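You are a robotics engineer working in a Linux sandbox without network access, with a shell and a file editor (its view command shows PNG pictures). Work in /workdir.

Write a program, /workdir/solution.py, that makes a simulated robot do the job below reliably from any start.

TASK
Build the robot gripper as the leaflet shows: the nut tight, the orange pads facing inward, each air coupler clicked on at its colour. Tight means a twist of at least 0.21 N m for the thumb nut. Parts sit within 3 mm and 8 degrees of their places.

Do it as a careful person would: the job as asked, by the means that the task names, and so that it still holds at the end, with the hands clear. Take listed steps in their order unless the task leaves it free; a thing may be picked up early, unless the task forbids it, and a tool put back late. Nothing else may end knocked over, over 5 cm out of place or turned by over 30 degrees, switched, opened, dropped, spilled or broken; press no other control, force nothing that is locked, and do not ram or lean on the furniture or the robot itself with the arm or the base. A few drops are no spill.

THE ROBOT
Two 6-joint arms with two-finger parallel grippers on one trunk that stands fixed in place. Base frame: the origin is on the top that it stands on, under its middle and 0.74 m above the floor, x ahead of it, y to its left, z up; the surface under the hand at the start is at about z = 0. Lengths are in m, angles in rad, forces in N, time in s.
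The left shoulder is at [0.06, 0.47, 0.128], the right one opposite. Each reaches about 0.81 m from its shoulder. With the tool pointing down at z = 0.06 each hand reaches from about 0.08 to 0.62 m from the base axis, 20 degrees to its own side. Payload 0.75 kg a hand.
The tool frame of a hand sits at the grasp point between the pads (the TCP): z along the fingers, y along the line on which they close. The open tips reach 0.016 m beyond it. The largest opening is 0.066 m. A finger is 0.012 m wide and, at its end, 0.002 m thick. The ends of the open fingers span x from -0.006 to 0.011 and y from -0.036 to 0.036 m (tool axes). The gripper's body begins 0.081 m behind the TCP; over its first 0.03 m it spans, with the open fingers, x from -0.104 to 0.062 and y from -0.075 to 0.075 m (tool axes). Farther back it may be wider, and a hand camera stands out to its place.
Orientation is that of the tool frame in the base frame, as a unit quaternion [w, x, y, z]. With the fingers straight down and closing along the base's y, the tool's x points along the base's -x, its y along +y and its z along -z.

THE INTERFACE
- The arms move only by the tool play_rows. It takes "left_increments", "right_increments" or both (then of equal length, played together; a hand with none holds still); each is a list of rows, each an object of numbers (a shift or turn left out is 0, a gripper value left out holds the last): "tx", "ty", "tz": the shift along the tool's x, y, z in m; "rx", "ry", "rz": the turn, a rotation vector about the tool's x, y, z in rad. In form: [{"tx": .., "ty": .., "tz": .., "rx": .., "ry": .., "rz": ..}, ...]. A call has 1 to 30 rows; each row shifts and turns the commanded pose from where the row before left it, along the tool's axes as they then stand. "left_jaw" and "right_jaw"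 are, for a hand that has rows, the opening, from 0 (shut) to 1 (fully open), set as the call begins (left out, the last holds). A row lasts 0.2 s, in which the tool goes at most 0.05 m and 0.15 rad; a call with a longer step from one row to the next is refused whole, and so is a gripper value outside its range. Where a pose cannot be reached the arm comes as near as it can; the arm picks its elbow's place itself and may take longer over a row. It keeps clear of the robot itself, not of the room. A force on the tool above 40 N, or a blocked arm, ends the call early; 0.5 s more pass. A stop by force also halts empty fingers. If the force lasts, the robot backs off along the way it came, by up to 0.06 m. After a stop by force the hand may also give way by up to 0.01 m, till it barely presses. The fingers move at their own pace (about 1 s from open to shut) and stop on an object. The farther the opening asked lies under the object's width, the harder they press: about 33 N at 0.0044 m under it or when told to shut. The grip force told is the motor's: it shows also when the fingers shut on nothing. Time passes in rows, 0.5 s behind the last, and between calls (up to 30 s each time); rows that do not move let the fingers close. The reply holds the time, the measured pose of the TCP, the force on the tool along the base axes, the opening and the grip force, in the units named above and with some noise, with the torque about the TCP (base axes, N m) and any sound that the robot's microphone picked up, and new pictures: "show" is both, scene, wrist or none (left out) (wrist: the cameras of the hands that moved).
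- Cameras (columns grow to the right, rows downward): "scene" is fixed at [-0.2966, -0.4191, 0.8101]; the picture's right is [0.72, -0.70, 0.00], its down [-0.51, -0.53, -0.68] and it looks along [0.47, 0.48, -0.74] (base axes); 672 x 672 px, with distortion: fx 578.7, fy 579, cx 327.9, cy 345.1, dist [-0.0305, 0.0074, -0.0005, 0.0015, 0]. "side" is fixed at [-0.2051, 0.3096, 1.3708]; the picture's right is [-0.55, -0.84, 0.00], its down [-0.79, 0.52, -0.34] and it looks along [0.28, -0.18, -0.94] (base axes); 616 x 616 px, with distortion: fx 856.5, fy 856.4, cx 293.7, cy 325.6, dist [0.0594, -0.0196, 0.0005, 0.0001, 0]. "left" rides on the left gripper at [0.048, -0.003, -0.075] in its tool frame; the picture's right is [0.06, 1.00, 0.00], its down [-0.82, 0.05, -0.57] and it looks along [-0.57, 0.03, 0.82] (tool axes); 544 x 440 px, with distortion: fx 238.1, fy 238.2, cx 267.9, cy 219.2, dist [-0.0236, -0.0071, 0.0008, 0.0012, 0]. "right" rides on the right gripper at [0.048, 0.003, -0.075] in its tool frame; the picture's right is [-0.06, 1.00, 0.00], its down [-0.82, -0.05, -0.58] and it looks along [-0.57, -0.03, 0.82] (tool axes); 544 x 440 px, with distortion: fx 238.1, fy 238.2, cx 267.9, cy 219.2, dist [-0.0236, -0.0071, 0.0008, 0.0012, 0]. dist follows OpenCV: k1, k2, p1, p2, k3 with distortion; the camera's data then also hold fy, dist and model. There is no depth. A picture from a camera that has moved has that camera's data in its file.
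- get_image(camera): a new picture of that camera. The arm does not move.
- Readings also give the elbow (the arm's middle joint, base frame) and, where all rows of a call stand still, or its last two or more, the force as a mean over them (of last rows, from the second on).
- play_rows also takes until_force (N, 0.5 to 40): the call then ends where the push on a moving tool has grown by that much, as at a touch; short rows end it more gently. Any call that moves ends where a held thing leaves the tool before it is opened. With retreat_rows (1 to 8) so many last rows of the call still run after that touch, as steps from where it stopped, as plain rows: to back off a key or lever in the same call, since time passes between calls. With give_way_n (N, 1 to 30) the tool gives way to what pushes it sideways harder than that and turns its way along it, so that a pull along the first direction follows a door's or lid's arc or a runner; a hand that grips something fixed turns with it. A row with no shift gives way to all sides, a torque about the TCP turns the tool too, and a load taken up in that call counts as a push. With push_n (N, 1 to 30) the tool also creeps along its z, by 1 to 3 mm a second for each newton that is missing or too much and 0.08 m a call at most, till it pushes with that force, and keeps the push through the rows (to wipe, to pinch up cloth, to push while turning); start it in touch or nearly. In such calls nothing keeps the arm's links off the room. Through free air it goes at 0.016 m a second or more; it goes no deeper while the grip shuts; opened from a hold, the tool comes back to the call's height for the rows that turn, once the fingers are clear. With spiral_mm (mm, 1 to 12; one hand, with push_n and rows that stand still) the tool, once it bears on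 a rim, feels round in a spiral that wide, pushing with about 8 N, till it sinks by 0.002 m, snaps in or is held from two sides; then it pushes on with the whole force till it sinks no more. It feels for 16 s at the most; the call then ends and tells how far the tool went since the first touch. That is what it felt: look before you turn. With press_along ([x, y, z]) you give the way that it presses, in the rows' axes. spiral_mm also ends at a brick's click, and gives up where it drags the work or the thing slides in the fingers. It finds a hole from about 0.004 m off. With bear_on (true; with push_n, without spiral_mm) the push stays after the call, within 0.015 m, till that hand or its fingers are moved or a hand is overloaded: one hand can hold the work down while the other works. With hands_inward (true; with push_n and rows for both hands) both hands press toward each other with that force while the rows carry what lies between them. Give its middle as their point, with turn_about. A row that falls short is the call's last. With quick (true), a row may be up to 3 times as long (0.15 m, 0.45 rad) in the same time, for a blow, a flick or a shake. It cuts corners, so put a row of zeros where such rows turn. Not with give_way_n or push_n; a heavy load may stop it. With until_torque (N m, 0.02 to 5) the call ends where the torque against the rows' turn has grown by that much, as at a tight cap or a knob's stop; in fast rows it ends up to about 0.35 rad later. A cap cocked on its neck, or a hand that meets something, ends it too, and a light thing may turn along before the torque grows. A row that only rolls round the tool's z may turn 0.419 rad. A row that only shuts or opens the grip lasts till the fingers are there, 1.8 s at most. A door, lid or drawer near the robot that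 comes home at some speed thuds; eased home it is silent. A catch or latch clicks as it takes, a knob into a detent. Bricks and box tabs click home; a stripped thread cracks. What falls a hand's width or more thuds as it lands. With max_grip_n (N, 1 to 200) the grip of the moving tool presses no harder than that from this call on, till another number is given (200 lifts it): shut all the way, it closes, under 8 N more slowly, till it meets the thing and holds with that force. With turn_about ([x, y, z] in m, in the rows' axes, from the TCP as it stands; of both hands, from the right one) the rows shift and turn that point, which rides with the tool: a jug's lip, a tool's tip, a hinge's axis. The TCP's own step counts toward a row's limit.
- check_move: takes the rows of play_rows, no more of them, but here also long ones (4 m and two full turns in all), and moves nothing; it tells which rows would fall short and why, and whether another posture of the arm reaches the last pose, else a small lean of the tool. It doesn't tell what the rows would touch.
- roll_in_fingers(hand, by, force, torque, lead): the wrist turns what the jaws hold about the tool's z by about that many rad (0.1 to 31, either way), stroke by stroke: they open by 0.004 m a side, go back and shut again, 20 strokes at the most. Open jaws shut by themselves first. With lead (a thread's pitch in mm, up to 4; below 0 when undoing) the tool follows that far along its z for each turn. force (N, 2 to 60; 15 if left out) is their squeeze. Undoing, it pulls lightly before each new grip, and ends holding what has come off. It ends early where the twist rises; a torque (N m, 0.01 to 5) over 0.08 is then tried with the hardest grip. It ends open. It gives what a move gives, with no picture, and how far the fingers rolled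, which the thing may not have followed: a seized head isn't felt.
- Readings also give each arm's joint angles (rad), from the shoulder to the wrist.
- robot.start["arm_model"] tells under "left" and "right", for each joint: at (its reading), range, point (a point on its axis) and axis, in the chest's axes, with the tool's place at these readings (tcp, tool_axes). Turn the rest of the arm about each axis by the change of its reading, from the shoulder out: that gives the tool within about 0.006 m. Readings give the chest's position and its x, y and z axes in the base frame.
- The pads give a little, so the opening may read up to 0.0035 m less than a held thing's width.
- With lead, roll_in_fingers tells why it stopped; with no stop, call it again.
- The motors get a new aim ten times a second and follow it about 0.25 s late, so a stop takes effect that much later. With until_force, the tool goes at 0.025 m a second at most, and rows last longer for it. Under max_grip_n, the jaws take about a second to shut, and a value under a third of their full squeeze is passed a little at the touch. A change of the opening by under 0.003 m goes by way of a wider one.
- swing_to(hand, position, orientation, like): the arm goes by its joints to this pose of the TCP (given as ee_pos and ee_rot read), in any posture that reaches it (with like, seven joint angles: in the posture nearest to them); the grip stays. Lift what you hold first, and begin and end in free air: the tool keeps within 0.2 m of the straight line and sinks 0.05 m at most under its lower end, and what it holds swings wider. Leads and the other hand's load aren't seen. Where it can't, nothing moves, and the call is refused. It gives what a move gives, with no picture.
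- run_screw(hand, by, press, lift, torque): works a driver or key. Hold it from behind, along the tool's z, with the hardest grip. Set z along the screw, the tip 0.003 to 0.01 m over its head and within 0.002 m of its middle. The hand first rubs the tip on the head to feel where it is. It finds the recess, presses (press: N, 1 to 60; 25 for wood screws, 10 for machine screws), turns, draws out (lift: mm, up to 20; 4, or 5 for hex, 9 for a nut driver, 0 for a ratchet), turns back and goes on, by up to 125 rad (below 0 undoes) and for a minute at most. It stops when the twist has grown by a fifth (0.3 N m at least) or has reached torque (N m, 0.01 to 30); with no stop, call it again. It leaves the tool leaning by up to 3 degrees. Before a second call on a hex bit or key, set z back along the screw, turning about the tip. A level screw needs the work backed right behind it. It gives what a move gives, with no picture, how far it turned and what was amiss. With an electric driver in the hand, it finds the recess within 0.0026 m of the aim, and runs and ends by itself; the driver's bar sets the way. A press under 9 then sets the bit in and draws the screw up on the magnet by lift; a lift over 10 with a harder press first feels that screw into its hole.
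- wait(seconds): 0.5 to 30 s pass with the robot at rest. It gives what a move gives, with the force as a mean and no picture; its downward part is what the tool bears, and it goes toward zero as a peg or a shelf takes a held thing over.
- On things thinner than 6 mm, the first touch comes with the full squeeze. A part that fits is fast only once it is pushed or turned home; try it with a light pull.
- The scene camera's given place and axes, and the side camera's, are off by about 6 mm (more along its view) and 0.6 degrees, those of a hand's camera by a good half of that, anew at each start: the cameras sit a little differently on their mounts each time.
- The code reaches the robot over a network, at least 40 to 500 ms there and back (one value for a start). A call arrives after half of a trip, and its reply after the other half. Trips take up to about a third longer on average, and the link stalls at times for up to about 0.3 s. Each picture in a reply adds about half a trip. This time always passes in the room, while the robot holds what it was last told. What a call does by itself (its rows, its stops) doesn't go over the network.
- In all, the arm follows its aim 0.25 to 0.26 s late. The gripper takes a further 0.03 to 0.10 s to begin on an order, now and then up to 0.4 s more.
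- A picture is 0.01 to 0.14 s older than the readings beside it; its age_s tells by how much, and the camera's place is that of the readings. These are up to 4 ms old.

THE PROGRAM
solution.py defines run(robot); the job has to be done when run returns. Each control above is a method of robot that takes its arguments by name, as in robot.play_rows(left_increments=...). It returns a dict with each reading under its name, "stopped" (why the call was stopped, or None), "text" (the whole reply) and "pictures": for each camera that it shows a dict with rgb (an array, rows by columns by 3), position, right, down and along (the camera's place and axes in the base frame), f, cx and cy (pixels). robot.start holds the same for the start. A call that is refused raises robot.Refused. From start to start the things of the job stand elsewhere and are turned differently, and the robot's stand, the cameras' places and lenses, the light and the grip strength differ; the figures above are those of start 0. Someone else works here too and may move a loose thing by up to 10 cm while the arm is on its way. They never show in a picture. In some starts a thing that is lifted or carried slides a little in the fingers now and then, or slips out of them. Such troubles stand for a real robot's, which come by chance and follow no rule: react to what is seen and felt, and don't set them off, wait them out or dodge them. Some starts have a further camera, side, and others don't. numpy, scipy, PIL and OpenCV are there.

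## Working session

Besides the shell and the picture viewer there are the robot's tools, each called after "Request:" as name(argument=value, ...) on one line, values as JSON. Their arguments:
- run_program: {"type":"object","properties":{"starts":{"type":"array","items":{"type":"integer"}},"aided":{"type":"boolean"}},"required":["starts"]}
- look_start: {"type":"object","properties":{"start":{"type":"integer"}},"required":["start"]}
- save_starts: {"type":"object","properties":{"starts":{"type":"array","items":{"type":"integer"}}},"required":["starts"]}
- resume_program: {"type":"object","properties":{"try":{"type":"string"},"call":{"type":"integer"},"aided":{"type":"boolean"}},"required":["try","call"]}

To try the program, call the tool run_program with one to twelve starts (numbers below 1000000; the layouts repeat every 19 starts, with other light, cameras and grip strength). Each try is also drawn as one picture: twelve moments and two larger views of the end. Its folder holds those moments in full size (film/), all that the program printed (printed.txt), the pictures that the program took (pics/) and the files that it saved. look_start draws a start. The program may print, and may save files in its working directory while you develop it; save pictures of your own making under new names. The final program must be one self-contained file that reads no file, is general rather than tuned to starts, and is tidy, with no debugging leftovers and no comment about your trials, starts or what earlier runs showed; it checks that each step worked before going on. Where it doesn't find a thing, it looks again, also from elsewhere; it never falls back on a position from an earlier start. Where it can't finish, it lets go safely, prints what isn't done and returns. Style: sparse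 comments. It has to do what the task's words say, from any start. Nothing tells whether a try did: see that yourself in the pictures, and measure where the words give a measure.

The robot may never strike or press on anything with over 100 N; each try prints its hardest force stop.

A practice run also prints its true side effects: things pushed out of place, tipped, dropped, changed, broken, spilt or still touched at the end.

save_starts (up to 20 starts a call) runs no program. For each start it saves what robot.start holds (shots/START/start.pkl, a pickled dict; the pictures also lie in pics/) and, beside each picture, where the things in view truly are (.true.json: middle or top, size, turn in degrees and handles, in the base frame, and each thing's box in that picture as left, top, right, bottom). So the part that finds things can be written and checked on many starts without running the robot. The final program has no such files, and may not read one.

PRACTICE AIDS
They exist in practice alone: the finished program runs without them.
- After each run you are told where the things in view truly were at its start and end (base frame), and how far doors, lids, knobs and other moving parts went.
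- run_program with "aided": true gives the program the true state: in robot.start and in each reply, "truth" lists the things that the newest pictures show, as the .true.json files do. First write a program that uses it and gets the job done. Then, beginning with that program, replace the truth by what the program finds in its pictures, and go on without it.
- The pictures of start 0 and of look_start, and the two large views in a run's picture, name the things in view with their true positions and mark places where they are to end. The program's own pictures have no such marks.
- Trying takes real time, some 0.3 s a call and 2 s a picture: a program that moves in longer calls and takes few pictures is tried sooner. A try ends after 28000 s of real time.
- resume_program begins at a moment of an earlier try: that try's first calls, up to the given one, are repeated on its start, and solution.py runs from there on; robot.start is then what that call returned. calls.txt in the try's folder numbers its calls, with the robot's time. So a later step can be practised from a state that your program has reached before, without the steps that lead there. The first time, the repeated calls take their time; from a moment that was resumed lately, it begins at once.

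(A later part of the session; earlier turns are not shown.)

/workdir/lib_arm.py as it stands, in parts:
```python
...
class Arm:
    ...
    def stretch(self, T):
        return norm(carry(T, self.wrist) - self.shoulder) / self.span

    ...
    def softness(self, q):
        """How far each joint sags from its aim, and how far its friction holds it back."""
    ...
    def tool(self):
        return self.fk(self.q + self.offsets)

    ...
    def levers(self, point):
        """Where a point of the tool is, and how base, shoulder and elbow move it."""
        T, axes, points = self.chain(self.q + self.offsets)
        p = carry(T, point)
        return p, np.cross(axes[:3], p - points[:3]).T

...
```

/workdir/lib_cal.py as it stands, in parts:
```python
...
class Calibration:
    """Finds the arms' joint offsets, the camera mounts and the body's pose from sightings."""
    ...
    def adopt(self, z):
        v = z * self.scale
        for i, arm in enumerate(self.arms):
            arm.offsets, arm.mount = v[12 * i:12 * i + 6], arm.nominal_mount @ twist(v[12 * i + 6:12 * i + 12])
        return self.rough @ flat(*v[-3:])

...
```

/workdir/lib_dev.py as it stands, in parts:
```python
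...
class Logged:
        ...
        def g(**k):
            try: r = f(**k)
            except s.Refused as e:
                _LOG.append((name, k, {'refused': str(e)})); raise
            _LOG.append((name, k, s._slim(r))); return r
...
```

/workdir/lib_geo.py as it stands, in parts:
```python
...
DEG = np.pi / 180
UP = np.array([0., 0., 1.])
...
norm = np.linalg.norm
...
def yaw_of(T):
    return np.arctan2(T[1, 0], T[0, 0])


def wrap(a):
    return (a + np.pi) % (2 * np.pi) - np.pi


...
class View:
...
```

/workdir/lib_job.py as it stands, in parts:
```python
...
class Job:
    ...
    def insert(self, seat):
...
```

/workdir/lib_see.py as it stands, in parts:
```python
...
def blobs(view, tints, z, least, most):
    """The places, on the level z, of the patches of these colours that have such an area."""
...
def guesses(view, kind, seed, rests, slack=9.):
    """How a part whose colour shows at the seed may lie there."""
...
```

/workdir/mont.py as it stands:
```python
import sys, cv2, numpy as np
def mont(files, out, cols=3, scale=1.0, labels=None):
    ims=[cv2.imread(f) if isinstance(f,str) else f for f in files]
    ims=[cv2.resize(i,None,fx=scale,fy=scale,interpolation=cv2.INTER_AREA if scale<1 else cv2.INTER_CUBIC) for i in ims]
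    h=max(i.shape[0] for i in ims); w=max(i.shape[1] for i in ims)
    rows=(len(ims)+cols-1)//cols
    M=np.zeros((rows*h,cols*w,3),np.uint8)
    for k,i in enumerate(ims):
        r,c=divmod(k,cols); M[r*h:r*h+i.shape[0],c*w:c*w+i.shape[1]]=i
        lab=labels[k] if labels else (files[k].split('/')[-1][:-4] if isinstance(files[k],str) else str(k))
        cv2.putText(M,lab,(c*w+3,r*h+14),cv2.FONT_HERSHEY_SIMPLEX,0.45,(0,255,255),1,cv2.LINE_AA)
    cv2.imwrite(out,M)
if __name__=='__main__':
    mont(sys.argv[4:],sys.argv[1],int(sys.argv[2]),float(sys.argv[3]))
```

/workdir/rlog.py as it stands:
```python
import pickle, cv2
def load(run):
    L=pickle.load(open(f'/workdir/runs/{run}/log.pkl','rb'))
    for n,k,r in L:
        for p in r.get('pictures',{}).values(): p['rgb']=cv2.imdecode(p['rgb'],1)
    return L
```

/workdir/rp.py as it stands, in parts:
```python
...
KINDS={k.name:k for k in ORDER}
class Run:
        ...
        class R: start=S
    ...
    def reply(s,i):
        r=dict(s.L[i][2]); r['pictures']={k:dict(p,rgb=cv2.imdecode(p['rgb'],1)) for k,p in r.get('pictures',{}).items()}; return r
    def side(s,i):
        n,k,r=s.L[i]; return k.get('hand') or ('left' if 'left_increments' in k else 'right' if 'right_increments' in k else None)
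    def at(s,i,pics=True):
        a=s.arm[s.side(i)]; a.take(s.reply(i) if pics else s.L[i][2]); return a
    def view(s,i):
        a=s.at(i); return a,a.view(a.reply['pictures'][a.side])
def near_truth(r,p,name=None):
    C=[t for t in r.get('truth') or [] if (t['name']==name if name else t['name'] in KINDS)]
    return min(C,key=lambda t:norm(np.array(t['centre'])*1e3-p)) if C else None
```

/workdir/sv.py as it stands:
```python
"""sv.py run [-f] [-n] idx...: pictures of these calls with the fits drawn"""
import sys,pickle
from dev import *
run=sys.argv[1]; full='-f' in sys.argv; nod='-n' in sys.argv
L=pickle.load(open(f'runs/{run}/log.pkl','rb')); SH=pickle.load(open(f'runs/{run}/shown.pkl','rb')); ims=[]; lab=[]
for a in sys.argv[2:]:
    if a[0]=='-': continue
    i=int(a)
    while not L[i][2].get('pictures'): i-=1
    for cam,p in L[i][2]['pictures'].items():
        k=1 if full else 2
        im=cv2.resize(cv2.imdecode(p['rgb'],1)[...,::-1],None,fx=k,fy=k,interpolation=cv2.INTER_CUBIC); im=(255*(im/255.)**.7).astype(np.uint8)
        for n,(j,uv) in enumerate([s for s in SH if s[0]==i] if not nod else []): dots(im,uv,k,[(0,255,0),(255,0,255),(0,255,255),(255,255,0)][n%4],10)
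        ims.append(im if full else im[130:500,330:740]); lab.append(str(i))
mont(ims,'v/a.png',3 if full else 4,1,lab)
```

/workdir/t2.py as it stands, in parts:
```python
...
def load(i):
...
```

```bash
cd /workdir && cat > u3.py <<'E'
"""collect hover views"""
from rp import *
import glob,os
out=[]
for d in sorted(glob.glob('runs/%s_start*'%sys.argv[1])):
    run=os.path.basename(d); R=Run(run)
    cal=[n for n in R.notes if ' CAL ' in n]; Calibration(R.arms,np.eye(4)).adopt(np.array(eval(cal[-1].split(' CAL ')[1])))
    kind=None
    for n in R.notes:
        if ' PART ' in n: kind=[k for k in KINDS if k in n][0]
        if ' STOCK 1 ' in n:
            i=int(n.split()[0]); a=R.at(i); v=a.view(a.reply)
            t=near_truth(a.reply,a.tool[:3,3]*[1,1,0],kind)
            if t is None or norm(np.array(t['centre'][:2])*1e3-a.tool[:2,3])>45: print('none',run,i,kind); continue
            out.append((run,i,kind,t,a.reply['pictures'][a.side],v.T,v.covered))
pickle.dump(out,open('hov_%s.pkl'%sys.argv[1],'wb')); print(len(out))
E
python3 u3.py 013
cat > u4.py <<'E'
from rp import *
import time
res={}; t0=time.time()
for f in sys.argv[1:]:
  for run,i,kind,t,pic,T,cov in pickle.load(open(f,'rb')):
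    v=View(pic); v.T=T; v.covered=cov; k=KINDS[kind]; c=np.array(t['centre'])*1e3
    G=[g for seed in blobs(v,k.tints,k.mark[2],.2*k.area,2.5*k.area) if norm(seed[:2]-c[:2])<25 for g in guesses(v,k,seed,[np.eye(4)]+k.falls)]
    def right(g): return g.upright and norm(g.middle[:2]-c[:2])<7 and (k.round or abs(wrap(yaw_of(g.T)-t['yaw']*DEG))<.35)
    a=max([g.score for g in G if right(g)],default=0); b=max([g.score for g in G if not right(g) and g.upright],default=0); d=max([g.score for g in G if not g.upright],default=0)
    res.setdefault(kind,[]).append((a,a-b,a-d))
    if a<1.3 or a-max(b,d)<.08: print(run,i,kind,'%.2f %.2f %.2f'%(a,b,d),t['tilt'])
for k,v in res.items(): print(k,len(v),np.percentile(v,[0,10,50],axis=0).T.round(2).tolist())
print(time.time()-t0)
E
python3 u4.py hov_013.pkl
```

```text
183
013_start12 215 jaw slide 1.40 1.42 1.42 0
013_start12 255 jaw slide 1.39 1.43 1.40 0
013_start12 295 jaw slide 1.40 1.41 1.43 0
013_start12 335 jaw slide 1.42 1.45 1.45 0
013_start12 375 jaw slide 1.38 1.40 1.44 0
013_start12 415 jaw slide 1.37 1.48 1.40 0
013_start12 455 jaw slide 1.40 1.44 1.43 0
013_start15 450 jaw slide 1.28 1.45 1.60 0
013_start15 490 jaw slide 1.53 1.41 1.59 0
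013_start16 66 piston 0.00 1.60 1.28 0
013_start16 109 bronze ring 0.00 1.45 0.60 0
013_start16 241 round cover 0.00 1.77 0.00 0
013_start16 563 jaw sensor 0.00 1.57 0.72 0
013_start18 311 jaw slide 0.00 0.81 1.61 90
013_start4 249 jaw slide 1.40 1.35 1.13 0
013_start4 593 jaw sensor 1.19 0.00 0.70 0
013_start5 103 bronze ring 0.00 1.48 0.65 0
013_start5 131 jaw slide 0.00 1.71 1.38 0
013_start5 486 jaw sensor 0.00 0.00 0.00 0
013_start5 528 jaw sensor 0.00 0.00 0.00 0
013_start5 570 jaw sensor 0.00 0.00 0.00 0
013_start5 612 jaw sensor 1.09 0.00 0.68 0
013_start5 654 jaw sensor 0.00 0.00 0.00 0
013_start5 696 jaw sensor 0.86 0.00 0.00 0
013_start5 738 jaw sensor 0.00 0.00 0.00 0
013_start7 543 jaw sensor 1.29 0.00 0.69 0
013_start8 218 jaw slide 0.00 1.54 1.19 0
013_start8 511 gripper finger 0.00 0.00 0.00 0
013_start8 553 gripper finger 1.24 0.79 0.87 0
013_start9 560 jaw sensor 1.22 0.00 0.62 0
piston 14 [[0.0, 1.45, 1.57], [-1.6, 1.45, 1.57], [-1.28, 0.26, 0.36]]
bronze ring 15 [[0.0, 0.53, 1.6], [-1.48, -0.34, 1.6], [-0.65, -0.05, 0.93]]
jaw slide 56 [[0.0, 1.38, 1.61], [-1.71, -0.04, 0.18], [-1.61, -0.05, 0.25]]
round cover 12 [[0.0, 1.74, 1.79], [-1.77, 1.74, 1.79], [0.0, 1.74, 1.79]]
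thumb nut 11 [[1.34, 1.41, 1.49], [1.34, 1.41, 1.49], [0.2, 0.23, 0.31]]
gripper finger 34 [[0.0, 1.52, 1.65], [0.0, 1.52, 1.65], [0.0, 0.57, 0.83]]
red air coupler 11 [[1.45, 1.48, 1.54], [1.45, 1.48, 1.54], [0.64, 0.7, 0.76]]
blue air coupler 11 [[1.32, 1.43, 1.6], [1.32, 1.43, 1.6], [0.51, 0.55, 0.74]]
jaw sensor 19 [[0.0, 0.0, 1.22], [-1.57, 0.0, 1.22], [-0.72, 0.0, 0.59]]
90.43651628494263
```

```bash
cd /workdir && awk '$1>=280 && $1<=345' runs/013_start18/notes.txt | grep -E "PART|STOCK|seen|grip|DONE" | cut -c1-220; cat > u5.py <<'E'
"""crops of hover views"""
import pickle,sys
from dev import *
D=pickle.load(open(sys.argv[1],'rb')); ims=[];lab=[]
for a in sys.argv[2:]:
    s,i=a.split(':')
    for run,j,kind,t,pic,T,cov in D:
        if run.endswith('start'+s) and j==int(i):
            im=pic['rgb'][70:200,210:340]; ims.append(cv2.resize(im,None,fx=3,fy=3,interpolation=cv2.INTER_CUBIC)); lab.append(a)
mont(ims,'v/a.png',4,1,lab)
E
python3 u5.py hov_013.pkl 15:450 15:490 18:311 4:249 8:511 8:553 4:593 9:560
```

```text
283 STOCK 16 True cover(201,332)1.90 finger(195,89)1.69 finger(220,-390)1.68 red(201,-290)1.66 blue(351,-70)1.65 nut(459,304)1.63 slide(470,-65,t90)1.63 sensor(350,-265)1.63 finger(424,68)1.59 slide(543,300)1.49
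283 PART jaw slide left 5.58 -12.00 False 516.70
286 STOCK 1 False slide(544,300)1.69
287   seen 1.69 [ 1.75 -0.17  0.07] 0.60 [-0.51  0.12  0.22 -0.    0.   -0.  ]
294   grip 11.10 [ 1.34 -1.54 -0.9 ]
307  DONE 0.79 [-0.31 -0.3   0.2 ] T(r 36.1 a 180 foot 38 yaw 180 tilt 0) B[234. -21.  14.]
307 PART jaw slide right 1.97 46.00 [[   0.12    0.07    0.99] |  [ 253.3  -149.54    0.  ]] 492.80
311 STOCK 1 True slide(472,-65,t90)1.61
312   seen 1.61 [ 2.02  0.35 -0.  ] 0.77 [ 0.63 -0.62  0.1  -0.   -0.02  0.  ]
317   grip 11.10 [1.19 1.69 0.22]
330 STOCK 1 False slide(255,-146)1.70
330 PART jaw slide right 0.50 0.00 False 630.50
333 STOCK 1 False slide(255,-147)1.53
334   seen 1.53 [ 0.6  -0.75 -0.11] 0.72 [-1.32  0.17  0.07 -0.    0.   -0.01]
338   grip 11.10 [-0.16  1.44 -0.74]
```

View /workdir/v/a.png

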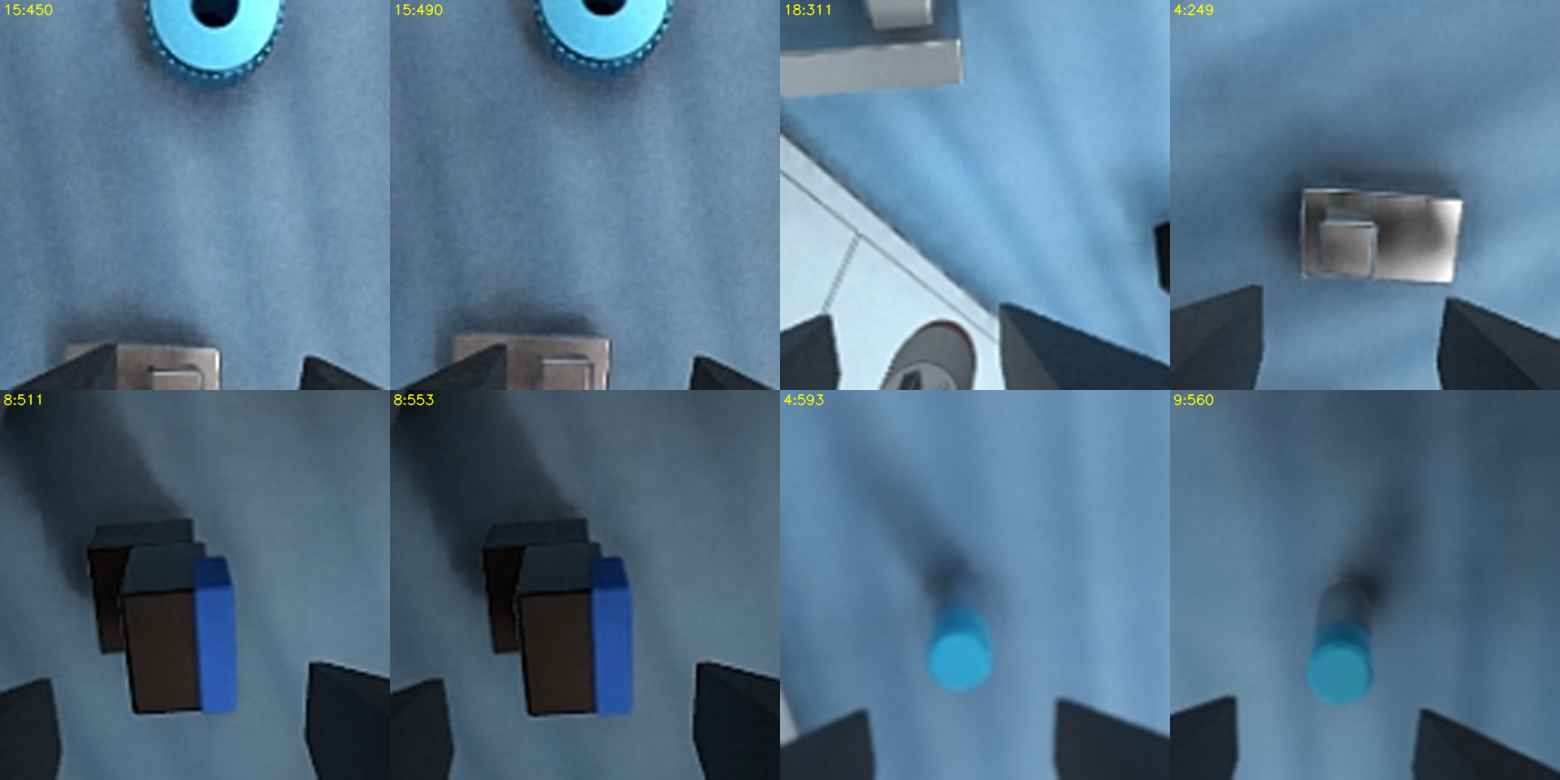

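```bash
cd /workdir && grep -E "PART|BODY" runs/013_start15/notes.txt | cut -c1-90 | head -22; awk '$1>=128 && $1<=169' runs/013_start15/notes.txt | grep -vE "SURVEY" | cut -c1-130 | head -40; awk '$1>=205 && $1<=236' runs/013_start4/notes.txt | grep -E "hover|dip|spiral|felt|PART|slid" | cut -c1-190
```

```text
37 BODY 0.80 [243.77 -99.91  -4.03 176.36]
62 PART piston left 5.14 12.00 False 108.70
102 PART bronze ring left 5.34 24.00 False 172.20
151 BODY 0.86 [ 230.46 -106.83    0.75  178.7 ]
169 BODY 0.87 [ 220.3  -110.04    0.82  179.12]
226 BODY 0.80 [ 220.15 -109.86   -0.1   178.94]
226 PART bronze ring right 3.04 0.00 False 361.10
254 PART jaw slide right 1.27 0.00 False 424.20
289 PART jaw slide left 2.57 0.00 False 342.40
410 BODY 0.81 [ 219.22 -108.67    0.2   178.67]
410 PART jaw slide right 0.50 0.00 False 656.60
445 PART jaw slide left 6.83 24.00 False 637.90
486 BODY 0.78 [ 219.11 -109.57    0.24  178.68]
486 PART jaw slide left 6.85 24.00 False 766.00
550 BODY 0.77 [ 219.2  -109.36    0.17  178.54]
550 PART jaw slide right 1.50 0.00 False 890.90
576 PART round cover left 4.25 12.00 False 872.00
608 PART thumb nut left 2.80 12.00 False 998.90
729 PART gripper finger right 0.00 0.00 False 1209.30
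753 PART gripper finger right 0.00 0.00 False 1242.00
778 PART gripper finger right 1.02 0.00 False 1278.30
800 PART red air coupler right 1.35 0.00 False 1310.50
131  hover [ 17.3 -14.   17.8  -5.2  -6.5  -1.6] [5.7, 1.9, -0.9]
132  dip 3.83 [ 16.6 -14.5  17.5  -5.4  -6.5  -1.7] [0.2, 3.5, 5.9]
133   held 0.77 px 2.02 [-0.7  2.3  1.7] t2 34.40
133   slid? 0.80 [-0.13  0.   -0.61  0.01 -8.03  0.02]
133   body 0.88 [-0.3   0.02  0.49]
134   held 0.76 px 1.92 [-1.4  2.   1.3] t2 34.40
134   slid? 0.80 [-0.15  0.02 -0.65 -0.   -7.27 -0.  ]
134   body 0.87 [-0.98 -0.23  0.49]
146  hover [11.6 -9.3 17.8 -6.7 -7.6 -3.3] [5.0, 2.6, -0.3]
147  dip 4.21 [11.4 -9.6 17.9 -6.9 -7.6 -3.3] [0.1, 3.6, 5.7]
149    felt chest axes: [[1.0, 0.0, 0.0001], [0.0, 1.0, 0.0], [-0.0001, 0.0, 1.0]] None
149  spiral 3.97 [  8.9 -13.5  17.7  -8.4  -6.5  -2.9] [2.1, -0.1, 10.6]
151   held 0.75 px 1.74 [-0.8  2.8  0.9] t2 34.40
151   slid? 0.75 [-0.62  0.05 -0.65  0.    1.62  0.  ]
151   body 0.20 [-0.61  1.48  0.5 ]
151 BODY 0.86 [ 230.46 -106.83    0.75  178.7 ]
151   body 0.87 [-7.85 -2.2   0.75]
152   held 0.76 px 1.86 [-0.8  2.   1.1] t1 34.40
152   slid? 0.77 [-0.51  0.01 -1.01  0.01  1.9   0.02]
152   body 0.87 [ 0.17 -0.02  0.62]
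164  hover [ 8.5 -8.5 20.  -6.4 -6.5 -3. ] [3.3, 6.3, 3.2]
165  dip 3.21 [ 7.8 -9.1 16.9 -6.5 -6.8 -3.2] [1.8, 4.1, 5.4]
167    felt chest axes: [[1.0, 0.0, 0.0001], [0.0, 1.0, 0.0], [-0.0001, 0.0, 1.0]] None
167  spiral 2.22 [  3.5 -14.2  15.9  -8.4  -5.1  -3.2] [1.9, -4.2, 9.2]
169   held 0.76 px 1.53 [-0.9  2.3  0.4] t3 34.20
169   slid? 0.77 [-0.26 -0.03 -1.3   0.01  1.26  0.02]
169   body 0.21 [-2.11 -0.99 -0.19]
169 BODY 0.87 [ 220.3  -110.04    0.82  179.12]
169   body 0.88 [-10.29  -3.25   0.81]
169 TROUBLE it does not go in None
212  hover [-0.4  0.4 15.4 -0.3 -0.2 -0.1] [-0.2, 2.4, -1.5]
213  dip 0.75 [-0.8 -1.1 12.7 -1.  -0.8 -0.1] [0.0, 5.9, 13.3]
223  hover [-0.9  0.  16.1  0.   0.  -0. ] [0.2, 0.6, -1.5]
224  dip 0.18 [-1.2  0.3 12.2 -0.4 -0.3 -0.1] [-0.8, 2.9, 9.7]
226    felt chest axes: [[1.0, 0.0, 0.0], [0.0, 1.0, 0.0], [0.0, 0.0, 1.0]] None
226  spiral -0.31 [-4.1  2.3 11.7  0.1  0.3 -0.6] [-2.3, 8.0, 11.0]
231  hover [-0.6  0.1 15.7 -0.  -0.3  0.1] [0.1, 1.5, -2.4]
232  dip -0.83 [-0.6  0.1 11.2 -0.5 -0.8  0.1] [0.2, 4.9, 11.6]
234    felt chest axes: [[1.0, 0.0, 0.0], [0.0, 1.0, 0.0], [0.0, 0.0, 1.0]] None
234  spiral -1.10 [-3.2  1.5 10.9  0.1  0.1 -0.3] [0.9, 6.0, 9.6]
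```

```bash
cd /workdir && cat > u6.py <<'E'
from rp import *
R=Run(sys.argv[1])
for i in range(int(sys.argv[2]),int(sys.argv[3])):
    if R.side(i) is None or 'refused' in R.L[i][2]: print(i,R.L[i][2].get('refused')); continue
    a=R.at(i,False); n,k,r=R.L[i]
    rows=k.get(a.side+'_increments',[])
    d=np.array([[x.get(c,0) for c in('tx','ty','tz')] for x in rows]).sum(0)*1e3 if rows else ''
    print(i,n[:5],len(rows),d,'p',a.tool[:3,3].round(1),'q',(a.q[:3]*1e3).round(),'st %.3f'%a.stretch(a.tool),(r['stopped'] or '')[:40], 'short' if 'short' in r['text'] or 'reach' in r['text'] else '')
E
python3 u6.py 013_start15 113 133; awk '$1>=100 && $1<=130' runs/013_start15/notes.txt | cut -c1-130
```

```text
113 swing 0  p [428.9 215.8 228.9] q [ 791.  372. 1113.] st 0.895  
114 it found no way there; nothing moved
115 swing 0  p [363.9  41.  148.5] q [977. 591. 971.] st 0.924  
116 swing 0  p [262.8 -92.1  97.4] q [1134.  782.  853.] st 0.945  
117 play_ 1 [0. 0. 0.] p [262.8 -92.2  97.5] q [1134.  781.  853.] st 0.945  
118 play_ 6 [-3.82  4.   14.74] p [262.9 -91.3  86.1] q [1134.  767.  919.] st 0.934  
119 play_ 6 [-8.46  1.72 19.8 ] p [262.7 -91.4  80.1] q [1135.  768.  938.] st 0.930  
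120 play_ 2 [ 2.3  -2.52 -1.89] p [262.8 -92.1  78.8] q [1139.  773.  930.] st 0.932  
121 play_ 2 [-1.11  1.83  2.33] p [262.6 -92.2  78.2] q [1142.  773.  931.] st 0.932  
122 play_ 2 [0.78 0.34 0.11] p [262.6 -91.9  77.6] q [1145.  773.  931.] st 0.932  
123 play_ 2 [0.54 0.69 0.01] p [262.5 -91.9  77.5] q [1148.  775.  927.] st 0.932  
124 play_ 2 [0.65 0.48 0.04] p [262.2 -91.7  77. ] q [1151.  774.  927.] st 0.932  
125 play_ 2 [ 2.17 -0.92 -1.59] p [262.1 -92.   77.3] q [1157.  778.  917.] st 0.934  
126 play_ 2 [-0.83  2.11  1.73] p [261.8 -91.5  76.7] q [1161.  777.  917.] st 0.934  
127 play_ 2 [ 2.11 -0.94 -1.39] p [261.9 -92.2  76.5] q [1166.  779.  913.] st 0.935  
128 play_ 2 [ 1.8   0.65 -4.89] p [261.6 -91.9  76.5] q [1169.  779.  911.] st 0.935  
129 play_ 2 [-0.21  0.28  4.87] p [261.6 -92.   76.6] q [1172.  779.  908.] st 0.936  
130 play_ 2 [0.69 0.39 0.  ] p [261.4 -92.1  76.7] q [1175.  779.  907.] st 0.936  
131 play_ 2 [ 1.45  0.78 -5.04] p [261.2 -92.1  76.6] q [1178.  779.  907.] st 0.936  
132 play_ 6 [-27.76 -12.42  12.55] p [261.2 -93.   76.2] q [1179.  782.  904.] st 0.937  
100  press [-0.5  -0.61  2.42] None
102 UNSURE piston
102 PART bronze ring left 5.34 24.00 False 172.20
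106 STOCK 1 False ring(433,224)1.69
107   seen 1.69 [-1.16 -0.19  0.01] 0.59 [-0.1   0.2   1.23 -0.    0.   -0.  ]
111   grip 34.40 [-0.32  0.2  -1.07]
111   held 0.66 px 0.00 [ 0.4 -1.7  1.6] t0 34.40
112   held 0.64 px 0.40 [ 0.3 -2.   2.6] t1 34.40
114 swing split
117   held 0.76 px 1.84 [-0.9  1.8  1.8] t2 34.40
117   slid? 0.79 [-0.15  0.02 -0.64 -0.01 -6.55 -0.02]
117   body 0.87 [-1.2  -1.08  0.46]
118   held 0.77 px 1.87 [-1.4  2.2  2.3] t2 34.40
118   slid? 0.81 [-0.06  0.01 -0.76  0.   -7.    0.01]
118   body 0.86 [0.16 0.27 0.69]
119   held 0.79 px 1.87 [-1.5  2.2  2.3] t2 34.40
119   slid? 0.84 [ 0.04  0.   -0.75  0.06 -8.87  0.12]
119   body 0.88 [-0.02 -0.33  0.64]
```

```bash
cd /workdir && python3 sv.py 013_start15 -f 117 119 133
```

```text
(no output)
```

View /workdir/v/a.png

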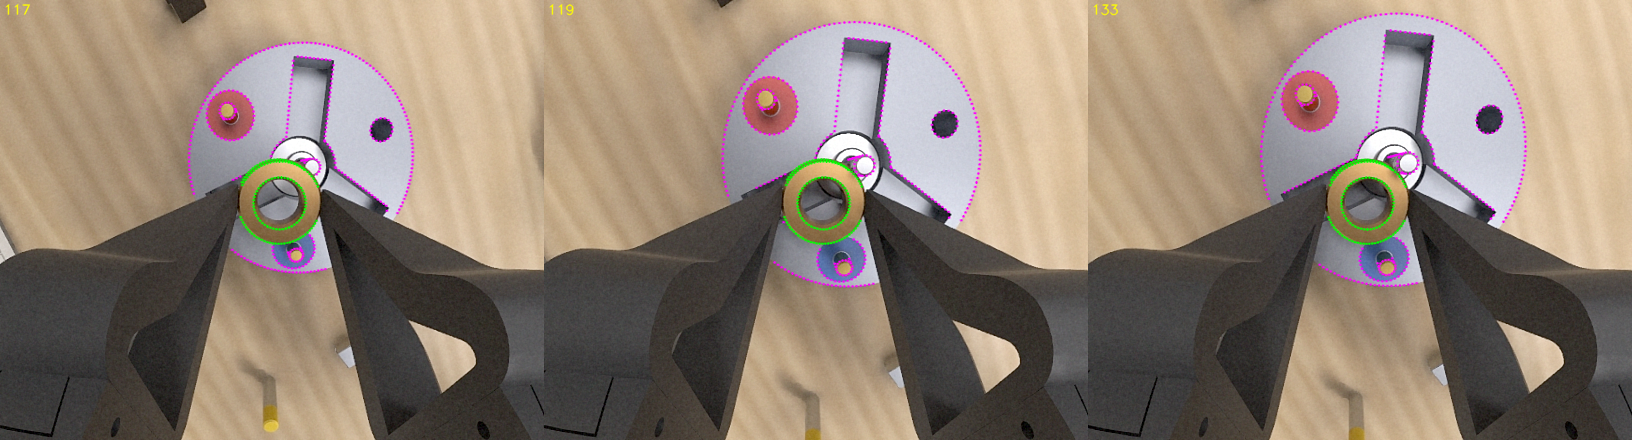

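```bash
cd /workdir && cat > u7.py <<'E'
from rp import *
R=Run(sys.argv[1])
for i in map(int,sys.argv[2:]):
    n,k,r=R.L[i]; s=R.side(i)
    print(i,np.array(k.get('position',[0]))*1e3,np.round(k.get('like',[0]),3).tolist(),r.get('refused'))
    if 'refused' not in r: print('   ',np.array(r[s+'_ee_pos'])*1e3,r[s+'_joint angles'],r[s+'_contact_force'],r['time_s'],r['text'].split('\n')[0][:200], r[s+'_elbow'], r['right_ee_pos'],r['right_elbow'])
E
python3 u7.py 013_start15 113 114 115 116; python3 - <<'E'
import sys; sys.path.insert(0,'/workdir')
from rp import *
import glob,os
rows=[]
for d in sorted(glob.glob('/workdir/runs/013_start*')):
    L=pickle.load(open(d+'/log.pkl','rb'))
    for i,(n,k,r) in enumerate(L):
        if n=='swing_to' and 'refused' not in r and not r['stopped']:
            s=k['hand']; e=(np.array(r[s+'_joint angles'])-k['like'])*1e3
            rows.append((os.path.basename(d),i,e,(np.array(r[s+'_ee_pos'])-k['position'])*1e3))
E=np.array([r[2] for r in rows]); print(len(E),np.percentile(E,[0.5,50,99.5],axis=0).round())
for r in rows:
    if abs(r[2][0])>14 or abs(r[2][3]-np.median(E[:,3]))>25: print(r[0],r[1],r[2].round(),r[3].round())
E
```

```text
113 [429.4  218.78 252.12] [0.79, 0.344, 0.0, 1.088, -0.454, 1.775, -1.372] None
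    [430.5 217.6 232.7] [0.791, 0.372, 0.0, 1.114, -0.456, 1.766, -1.363] [0.5, 0.3, -2.8] 189.9 time_s: 189.9 [0.1759, 0.3531, 0.3859] [0.2683, -0.5022, 0.2689] [-0.0229, -0.4579, 0.4223]
114 [243.17 -98.99 118.31] [1.163, 0.743, 0.0, 0.844, 0.301, 1.311, 2.121] it found no way there; nothing moved
115 [365.1   43.14 167.61] [0.979, 0.554, 0.0, 0.969, -0.076, 1.536, 0.382] None
    [365.1  43.4 147.4] [0.977, 0.592, 0.0, 0.97, -0.073, 1.541, 0.374] [2.5, -4.0, 0.0] 192.1 time_s: 192.1 [0.1811, 0.2901, 0.3441] [0.2682, -0.5022, 0.269] [-0.0229, -0.4579, 0.4223]
116 [243.35 -98.64 119.49] [1.163, 0.74, 0.0, 0.846, 0.3, 1.311, 2.122] None
    [261.5 -89.4  91.6] [1.134, 0.782, 0.0, 0.853, 0.284, 1.312, 2.114] [5.5, -3.7, -0.7] 194.7 time_s: 194.7 [0.1669, 0.2397, 0.299] [0.2682, -0.5022, 0.269] [-0.0229, -0.4579, 0.4223]
1601 [[-11.  -1.   0.  -6. -10. -11. -14.]
 [  0.  11.   0.  15.  -0.  -0.   1.]
 [ 10.  42.   0.  30.  12.  12.  14.]]
013_start12 454 [  1.  -2.   0.  45.   3. -16.  -6.] [ -3.  -3. -12.]
013_start13 178 [  1.  28.   0.  43.   0. -19.   1.] [ -1.  -2. -28.]
013_start15 116 [-29.  42.   0.   7. -16.   1.  -8.] [ 18.   9. -28.]
013_start15 168 [-18.  25.   0.   9.  -3.   3.   3.] [ 10.   7. -19.]
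```

```bash
cd /workdir && cat > u8.py <<'E'
from rp import *
import glob,os
rows=[]
for d in sorted(glob.glob('/workdir/runs/013_start*')):
    R=Run(os.path.basename(d)); last={a.side:a.q for a in R.arms}
    for i,(n,k,r) in enumerate(R.L):
        s=R.side(i)
        if s is None or 'refused' in r: continue
        a=R.at(i,False)
        if n=='swing_to' and not r['stopped']:
            aim=np.delete(k['like'],2); sag,fr=a.softness(a.q)
            rows.append(np.r_[a.q-last[s],(a.q-aim-sag)/fr,fr[1]*a.levers(UP*10)[1][2,1],fr[2]*a.levers(UP*10)[1][2,2],int(d.split('start')[1])])
        last[s]=a.q
X=np.array(rows)
for j in (0,1,2):
    print('joint',j)
    for lo,hi in ((-9,-.4),(-.4,-.15),(-.15,-.03),(.03,.15),(.15,.4),(.4,9)):
        m=(X[:,j]>lo)&(X[:,j]<=hi); print(lo,hi,m.sum(),np.percentile(X[m,6+j],[1,10,50,90,99]).round(2))
print(np.percentile(X[:,12],[1,50,99]),np.percentile(X[:,13],[1,50,99]))
for s in np.unique(X[:,14]):
    m=(X[:,14]==s); print(s,np.percentile(X[m&(X[:,1]>.1),7],[10,50,90,100]).round(2),np.percentile(X[m&(X[:,1]<-.1),7],[10,50,90]).round(2))
E
python3 u8.py
```

```text
joint 0
-9 -0.4 298 [-0.01  0.33  0.87  1.51  1.91]
-0.4 -0.15 239 [-0.33  0.01  0.41  0.97  1.49]
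-0.15 -0.03 132 [-0.09  0.46  0.96  1.27  1.58]
0.03 0.15 40 [-1.52 -1.25 -0.84 -0.09  1.13]
0.15 0.4 342 [-1.79 -1.36 -0.83 -0.4   0.24]
0.4 9 236 [-2.04 -1.43 -0.57  0.12  0.42]
joint 1
-9 -0.4 301 [0.34 0.59 1.   1.33 1.58]
-0.4 -0.15 239 [0.17 0.66 1.01 1.3  1.58]
-0.15 -0.03 181 [0.12 0.62 0.89 1.17 1.42]
0.03 0.15 128 [-1.51 -1.31 -1.06 -0.75  1.01]
0.15 0.4 245 [-1.52 -1.36 -1.08 -0.81  0.94]
0.4 9 274 [-1.49 -1.26 -1.01 -0.77 -0.47]
joint 2
-9 -0.4 362 [-0.13  0.66  1.12  1.67  2.16]
-0.4 -0.15 302 [0.13 0.75 1.15 1.53 2.07]
-0.15 -0.03 210 [-0.83  0.48  0.97  1.39  2.17]
0.03 0.15 67 [-1.96 -1.26 -0.85 -0.55 -0.01]
0.15 0.4 274 [-1.66 -1.35 -0.98 -0.66 -0.46]
0.4 9 320 [-1.45 -1.26 -0.95 -0.69 -0.47]
[-9.38 -4.08 -0.73] [-3.63 -2.84 -2.39]
1.0 [-1.3  -1.1  -0.85 -0.7 ] [0.69 0.99 1.28]
2.0 [-1.2  -1.01 -0.8  -0.71] [0.76 0.94 1.37]
4.0 [-1.32 -1.04 -0.85 -0.42] [0.59 1.04 1.25]
5.0 [-1.15 -1.01 -0.8  -0.65] [0.51 1.02 1.34]
7.0 [-1.3  -1.06 -0.68  1.18] [0.39 0.89 1.34]
8.0 [-1.28 -1.   -0.78 -0.6 ] [0.56 0.99 1.26]
9.0 [-1.3  -1.08 -0.83  0.3 ] [0.51 0.88 1.25]
12.0 [-1.41 -1.08 -0.84 -0.58] [0.45 0.95 1.24]
13.0 [-1.22 -1.05 -0.62  0.8 ] [0.6  1.02 1.32]
15.0 [-1.35 -1.12 -0.81  1.1 ] [0.64 1.04 1.33]
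16.0 [-1.18 -0.95 -0.71  0.13] [0.64 1.01 1.25]
18.0 [-1.29 -1.06 -0.79 -0.57] [0.71 0.94 1.3 ]
```

```bash
cd /workdir && awk '$1>=185 && $1<=315' runs/013_start4/notes.txt | grep -vE "SURVEY|body|STOCK" | cut -c1-130 | head -50; python3 sv.py 013_start4 208 214 227 235
```

```text
186   held 0.79 px 1.30 [-0.5 -3.9  0.5] t0 11.10
187   held 0.78 px 1.45 [-0.2 -3.8  0.9] t0 11.10
188   held 0.76 px 1.58 [ 0.  -4.5 -0.2] t0 11.10
188   slid? 0.77 [ 0.71  0.35 -1.46 -0.   -0.34  0.29]
191  hover [ 0.5  0.7 16.4 -0.2  0.5 -0.2] [0.3, 3.3, -1.9]
192  dip -6.35 [-0.8  0.5  5.7 -0.6  1.7 -0.2] [-0.3, 0.4, 0.2]
193  push [-0.2  0.4 -0.   0.   0.  -0.2] [0.5, -3.4, 2.3] None
197  DONE 0.86 [-0.45 -0.31 -0.68] T(r 35.9 a 59 foot 38 yaw 60 tilt 0) B[ 160.   63. -162.]
197 PART jaw slide left 1.50 0.00 False 336.80
202   seen 1.67 [-0.44 -0.42  0.09] 0.61 [-0.61 -0.06 -0.06 -0.   -0.    0.02]
205   grip 11.10 [-0.09 -0.5   0.24]
205   held 0.57 px 0.00 [ 1.1 -3.4 -0.3] t0 11.10
206   held 0.63 px 0.83 [ 1.4 -3.2 -1.3] t0 11.10
209   held 0.81 px 0.65 [-2.5 -3.3  2.4] t1 11.10
210   held 0.79 px 0.82 [-2.  -3.   2.1] t0 11.10
211   held 0.78 px 1.17 [-2.8 -2.7  2.8] t0 11.10
212  hover [-0.4  0.4 15.4 -0.3 -0.2 -0.1] [-0.2, 2.4, -1.5]
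213  dip 0.75 [-0.8 -1.1 12.7 -1.  -0.8 -0.1] [0.0, 5.9, 13.3]
214   held 0.53 px 0.68 [-3.  -2.9  2. ] t7 11.10
215   held 0.51 px 0.42 [-2.7 -3.5  1.2] t6 11.10
223  hover [-0.9  0.  16.1  0.   0.  -0. ] [0.2, 0.6, -1.5]
224  dip 0.18 [-1.2  0.3 12.2 -0.4 -0.3 -0.1] [-0.8, 2.9, 9.7]
226    felt chest axes: [[1.0, 0.0, 0.0], [0.0, 1.0, 0.0], [0.0, 0.0, 1.0]] None
226  spiral -0.31 [-4.1  2.3 11.7  0.1  0.3 -0.6] [-2.3, 8.0, 11.0]
228   held 0.56 px 1.11 [-2.8 -2.6  0.3] t6 11.10
229   held 0.54 px 0.99 [-2.4 -3.7  0.5] t7 11.10
231  hover [-0.6  0.1 15.7 -0.  -0.3  0.1] [0.1, 1.5, -2.4]
232  dip -0.83 [-0.6  0.1 11.2 -0.5 -0.8  0.1] [0.2, 4.9, 11.6]
234    felt chest axes: [[1.0, 0.0, 0.0], [0.0, 1.0, 0.0], [0.0, 0.0, 1.0]] None
234  spiral -1.10 [-3.2  1.5 10.9  0.1  0.1 -0.3] [0.9, 6.0, 9.6]
236   held 0.57 px 1.01 [-3.2 -3.   0.8] t8 11.10
236 TROUBLE it does not go in None
241   held 0.44 px 2.53 [-4.   1.6 -0.2] t9 11.10
241   slid? 0.88 [-1.2   0.05  1.13  0.02 -7.17 -0.16]
284 BODY 0.88 [ 162.87   60.98   -1.26 -161.5 ]
284 PART jaw slide left 1.50 0.00 False 463.30
289   seen 1.65 [ 1.26 -0.8  -0.05] 0.68 [ 0.17 -0.09 -0.12  0.    0.   -0.02]
293   grip 11.10 [ 0.43 -0.19 -0.39]
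293   held 0.66 px 0.00 [-0.1  4.4 -0.8] t0 11.10
294   held 0.65 px 0.60 [ 0.5  3.8 -1.2] t0 11.10
297   held 0.79 px 1.40 [-2.2 -3.3  1.1] t1 11.10
298   held 0.81 px 1.39 [-1.5 -3.7  0.3] t0 11.10
299   held 0.78 px 1.23 [-1.5 -3.7  0.7] t0 11.10
300  hover [-0.7  0.4 16.  -0.  -0.1 -0. ] [-0.5, 3.0, -1.1]
301  dip -7.96 [ 0.7 -0.8  4.  -1.1 -1.3 -0.1] [-0.3, 0.2, -0.4]
302  push [-0.4 -0.4  0.8  0.1  0.3 -0.1] [0.5, -0.2, 5.9] None
306  DONE 0.83 [-0.43  0.69 -1.26] T(r 36.1 a 300 foot 38 yaw 300 tilt 0) B[ 160.   63. -162.]
306 PART jaw slide left 1.78 0.00 False 544.40
311   seen 1.71 [-0.25 -0.89 -0.05] 0.66 [-0.19 -0.4  -0.23 -0.   -0.   -0.01]
314   grip 11.10 [-0.55 -0.71  0.25]
```

View /workdir/v/a.png

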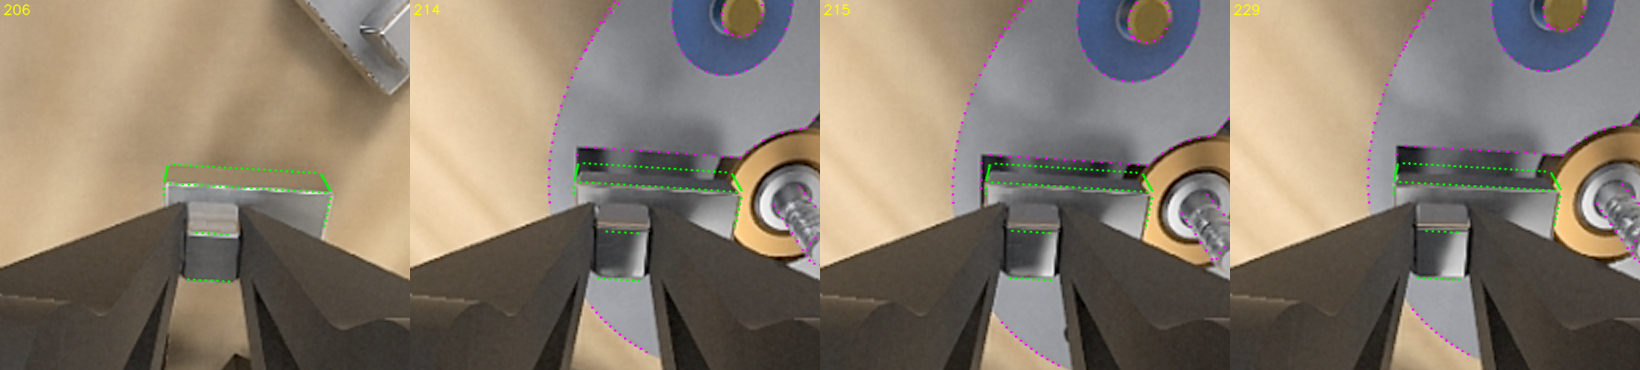

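```bash
cd /workdir && awk '($1>=289 && $1<=372) || ($1>=486 && $1<=505)' runs/013_start15/notes.txt | grep -vE "SURVEY|STOCK|felt" | cut -c1-120 | head -70
```

```text
289   body 0.82 [ 0.18 -0.    0.44]
289  DONE 0.66 [-1.13 -0.64  5.51] T(r 36.0 a 181 foot 38 yaw 181 tilt 0) B[ 219. -109.  179.]
289 PART jaw slide left 2.57 0.00 False 342.40
294   seen 1.38 [ 1.26 -0.64 -0.09] 0.66 [-0.84  0.12 -0.3  -0.   -0.    0.  ]
307   grip 11.10 [-2.62  4.2  -0.  ]
307   held 0.69 px 0.00 [-1.4 -0.2 -0. ] t0 11.10
308   held 0.64 px 1.00 [-1.6 -0.1 -0.2] t0 11.10
311   held 0.81 px 0.99 [-2.4  0.1  0.9] t1 11.10
311   body 0.88 [ 0.42 -1.25  0.69]
312   held 0.72 px 0.39 [-2.9  0.8  1. ] t1 11.10
312   body 0.85 [-0.19 -0.27  0.84]
313   held 0.72 px 0.37 [-2.1  0.5  0.3] t1 11.10
313   body 0.85 [0.06 0.09 1.02]
325  hover [-0.2  2.6 18.3 -0.1 -1.5 -0.3] [-1.1, 3.5, -2.1]
326  dip 1.36 [ 0.8  7.  13.4 -0.3 -1.9 -0.8] [-1.1, 6.3, 4.9]
327   held 0.77 px 1.02 [-2.2  0.5  0.3] t1 11.10
327   body 0.86 [-0.13  0.29  0.84]
328   held 0.77 px 1.13 [-2.4  0.4  0. ] t1 11.10
328   body 0.86 [-0.03  0.03  0.83]
340  hover [ 1.   1.  15.7 -0.1 -0.9 -0.1] [0.4, -1.1, -1.4]
341  dip 1.01 [ 3.2  5.1 13.  -0.2 -1.3 -0.5] [-0.6, 5.9, 5.0]
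343  spiral 0.37 [ 3.9 10.2 12.4  0.4  1.2 -1.3] [2.5, -6.9, 10.2]
345   held 0.78 px 1.09 [-2.2  0.8  0.5] t1 11.10
345   body 0.86 [-0.04 -0.21  0.88]
346   held 0.77 px 0.21 [-3.   0.8  0.9] t0 11.10
346   body 0.86 [ 0.04 -0.05  0.69]
358  hover [ 0.   1.2 14.6  0.3  0.5 -0.2] [0.3, -1.0, -1.3]
359  dip 0.84 [ 1.9  6.  12.8  0.3  0.4 -0.7] [-0.4, -0.5, 9.9]
361  spiral 0.76 [ 2.1  7.3 12.8  0.7  2.8 -0.8] [3.0, -5.9, 9.3]
363   held 0.74 px 0.70 [-2.5  0.1  1. ] t2 11.10
363   body 0.84 [-0.62  1.17  0.72]
363 TROUBLE it does not go in None
368   held 0.78 px 0.89 [-0.9  1.8 -0.2] t1 11.10
486 BODY 0.78 [ 219.11 -109.57    0.24  178.68]
486 PART jaw slide left 6.85 24.00 False 766.00
491   seen 1.53 [ 1.56 -0.42 -0.03] 0.73 [-0.07 -0.27 -0.22 -0.    0.   -0.02]
494   grip 11.10 [-0.05  0.57  1.22]
494   held 0.87 px 0.00 [-1.7  1.2 -1.1] t0 11.10
495   held 0.81 px 0.36 [-2.   1.6 -0.3] t0 11.10
496 swing split
500   held 0.69 px 0.91 [-2.2 -1.  -1.3] t0 11.10
500   body 0.84 [ 0.54 -1.17  0.72]
500 TROUBLE this hand cannot reach the seat None
503 swing split
504 swing split
```

```bash
cd /workdir && python3 u6.py 013_start15 293 308; python3 u6.py 013_start15 312 328
```

```text
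293 play_ 1 [0. 0. 0.] p [212.  163.7  89.9] q [1127.   59. 1978.] st 0.626  
294 play_ 8 [ 5.29 -4.67 51.76] p [220.5 165.1  39.5] q [1103.  154. 2047.] st 0.598  
295 play_ 3 [0.68 0.38 9.72] p [221.3 164.6  29.8] q [1103.  175. 2056.] st 0.595  
296 play_ 2 [ 3.12  2.04 -4.93] p [221.1 164.9  29.6] q [1103.  176. 2056.] st 0.595  
297 play_ 2 [-0.35 -0.27  0.31] p [221.2 164.8  29.7] q [1102.  176. 2056.] st 0.595  
298 play_ 2 [ 0.11  0.08 -0.1 ] p [221.3 164.7  29.7] q [1102.  177. 2055.] st 0.595  
299 play_ 2 [ 0.11  0.08 -0.  ] p [221.3 164.7  29.8] q [1102.  176. 2055.] st 0.595  
300 play_ 2 [ 0.  -0.  -0.1] p [221.4 164.6  29.9] q [1102.  176. 2055.] st 0.595  
301 play_ 2 [ 0.11  0.08 -0.1 ] p [221.4 164.6  29.9] q [1102.  176. 2055.] st 0.595  
302 play_ 2 [-0. -0.  0.] p [221.5 164.5  30. ] q [1102.  176. 2054.] st 0.595  
303 play_ 2 [ 0.11  0.08 -0.1 ] p [221.6 164.5  30. ] q [1102.  176. 2054.] st 0.595  
304 play_ 2 [ 0.04  0.03 -0.  ] p [221.6 164.4  30. ] q [1102.  176. 2054.] st 0.595  
305 play_ 2 [ 0.07  0.05 -0.  ] p [221.7 164.4  30. ] q [1102.  176. 2054.] st 0.595  
306 play_ 2 [-3.58  5.08 -0.29] p [218.7 163.   30.2] q [1111.  176. 2054.] st 0.595  
307 play_ 1 [0. 0. 0.] p [218.6 162.9  30.2] q [1112.  176. 2054.] st 0.595  
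312 play_ 7 [  3.5  -12.49  30.87] p [193.3 -69.3  93.8] q [1344.  817.  747.] st 0.961  
313 play_ 3 [0.53 0.01 9.21] p [194.1 -69.8  84.7] q [1343.  826.  762.] st 0.959  
314 play_ 2 [ 3.5   0.27 -4.47] p [195.  -71.5  84.6] q [1342.  831.  752.] st 0.961  
315 play_ 2 [-2.7  -1.26 -9.61] p [194.9 -69.8  84.9] q [1342.  831.  751.] st 0.961  
316 play_ 2 [2.46 1.19 9.67] p [195.1 -70.6  85. ] q [1342.  832.  749.] st 0.961  
317 play_ 2 [-0.9  -0.54 -5.59] p [194.9 -70.6  86.9] q [1342.  832.  742.] st 0.962  
318 play_ 2 [-0.78  0.23  8.2 ] p [195.3 -70.   81.5] q [1341.  843.  741.] st 0.962  
319 play_ 2 [  0.65  -0.64 -15.06] p [195.5 -70.1  83.7] q [1342.  843.  734.] st 0.963  
320 play_ 2 [-0.57  0.33  7.83] p [195.5 -69.7  83.9] q [1341.  843.  732.] st 0.963  
321 play_ 2 [ 1.88  0.29 -3.99] p [195.8 -71.2  88.8] q [1342.  843.  716.] st 0.965  
322 play_ 2 [-1.96  0.08 10.72] p [195.4 -70.   83.6] q [1341.  854.  714.] st 0.966  
323 play_ 2 [ 1.47 -0.21 -9.89] p [195.6 -70.6  85.8] q [1341.  854.  705.] st 0.967  
324 play_ 2 [-2.1  -0.05  9.71] p [195.2 -69.6  82.8] q [1340.  861.  704.] st 0.967  
325 play_ 2 [ 1.78 -0.09 -9.64] p [195.2 -71.1  86.8] q [1341.  862.  688.] st 0.969  
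326 play_ 6 [-4.8  10.13 19.7 ] p [191.  -72.5  81.9] q [1349.  872.  684.] st 0.969  
327 play_ 4 [  1.35 -12.25 -27.58] p [196.3 -68.8  88. ] q [1340.  819.  764.] st 0.959  
```

```bash
cd /workdir && cat > u9.py <<'E'
import pickle,glob,os,sys,numpy as np,re
for d in sorted(glob.glob('/workdir/runs/%s_start*'%sys.argv[1])):
    L=pickle.load(open(d+'/log.pkl','rb')); runs=[];c=0
    for n,k,r in L:
        rows=k.get('left_increments') or k.get('right_increments') or []
        if len(rows)==2 and 'tx' in rows[0]: c+=1
        elif c: runs.append(c); c=0
    H=np.array([[float(x) for x in re.search(r'\[(.*?)\]',n).group(1).split()] for n in open(d+'/notes.txt') if ' hover ' in n])
    D=[float(n.split()[2]) for n in open(d+'/notes.txt') if ' dip ' in n]
    print(os.path.basename(d),np.bincount(np.minimum(runs,12),minlength=13)[1:],'hover',np.abs(H[:,:2]).max(0),'dips failed',sum(x>-2.5 for x in D),len(D))
E
python3 u9.py 013
```

```text
013_start1 [30  2  7  4  4  2  3  1  0  1  0  2] hover [1.  1.3] dips failed 1 14
013_start12 [8 0 2 1 0 1 1 0 0 1 0 1] hover [0.9 0.6] dips failed 0 4
013_start13 [24  6 10  4  5  0  3  0  1  1  0  0] hover [0.7 0.7] dips failed 0 13
013_start15 [36  6  9  3  5  2  1  3  1  1  1  8] hover [17.3 14. ] dips failed 7 20
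013_start16 [27  5  7  3  2  0  1  5  3  2  1  2] hover [0.9 1.1] dips failed 0 13
013_start18 [25  8  7  7  2  1  1  3  0  3  2  4] hover [0.7 1.9] dips failed 2 15
013_start2 [32 10  3  3  3  2  1  0  0  0  0  2] hover [0.9 0.9] dips failed 0 13
013_start4 [37  6  6  7  3  0  0  0  2  0  1  1] hover [0.9 1.1] dips failed 3 16
013_start5 [26  7  6  1  1  0  3  2  1  1  1  2] hover [0.8 0.8] dips failed 1 13
013_start7 [29  9  7  2  1  4  2  1  0  1  0  2] hover [1. 1.] dips failed 2 15
013_start8 [27  3  3  5 10  1  1  1  1  1  1  4] hover [1.  0.8] dips failed 3 15
013_start9 [31  7  7  1  4  2  4  0  1  0  1  2] hover [0.8 1.7] dips failed 3 15
```

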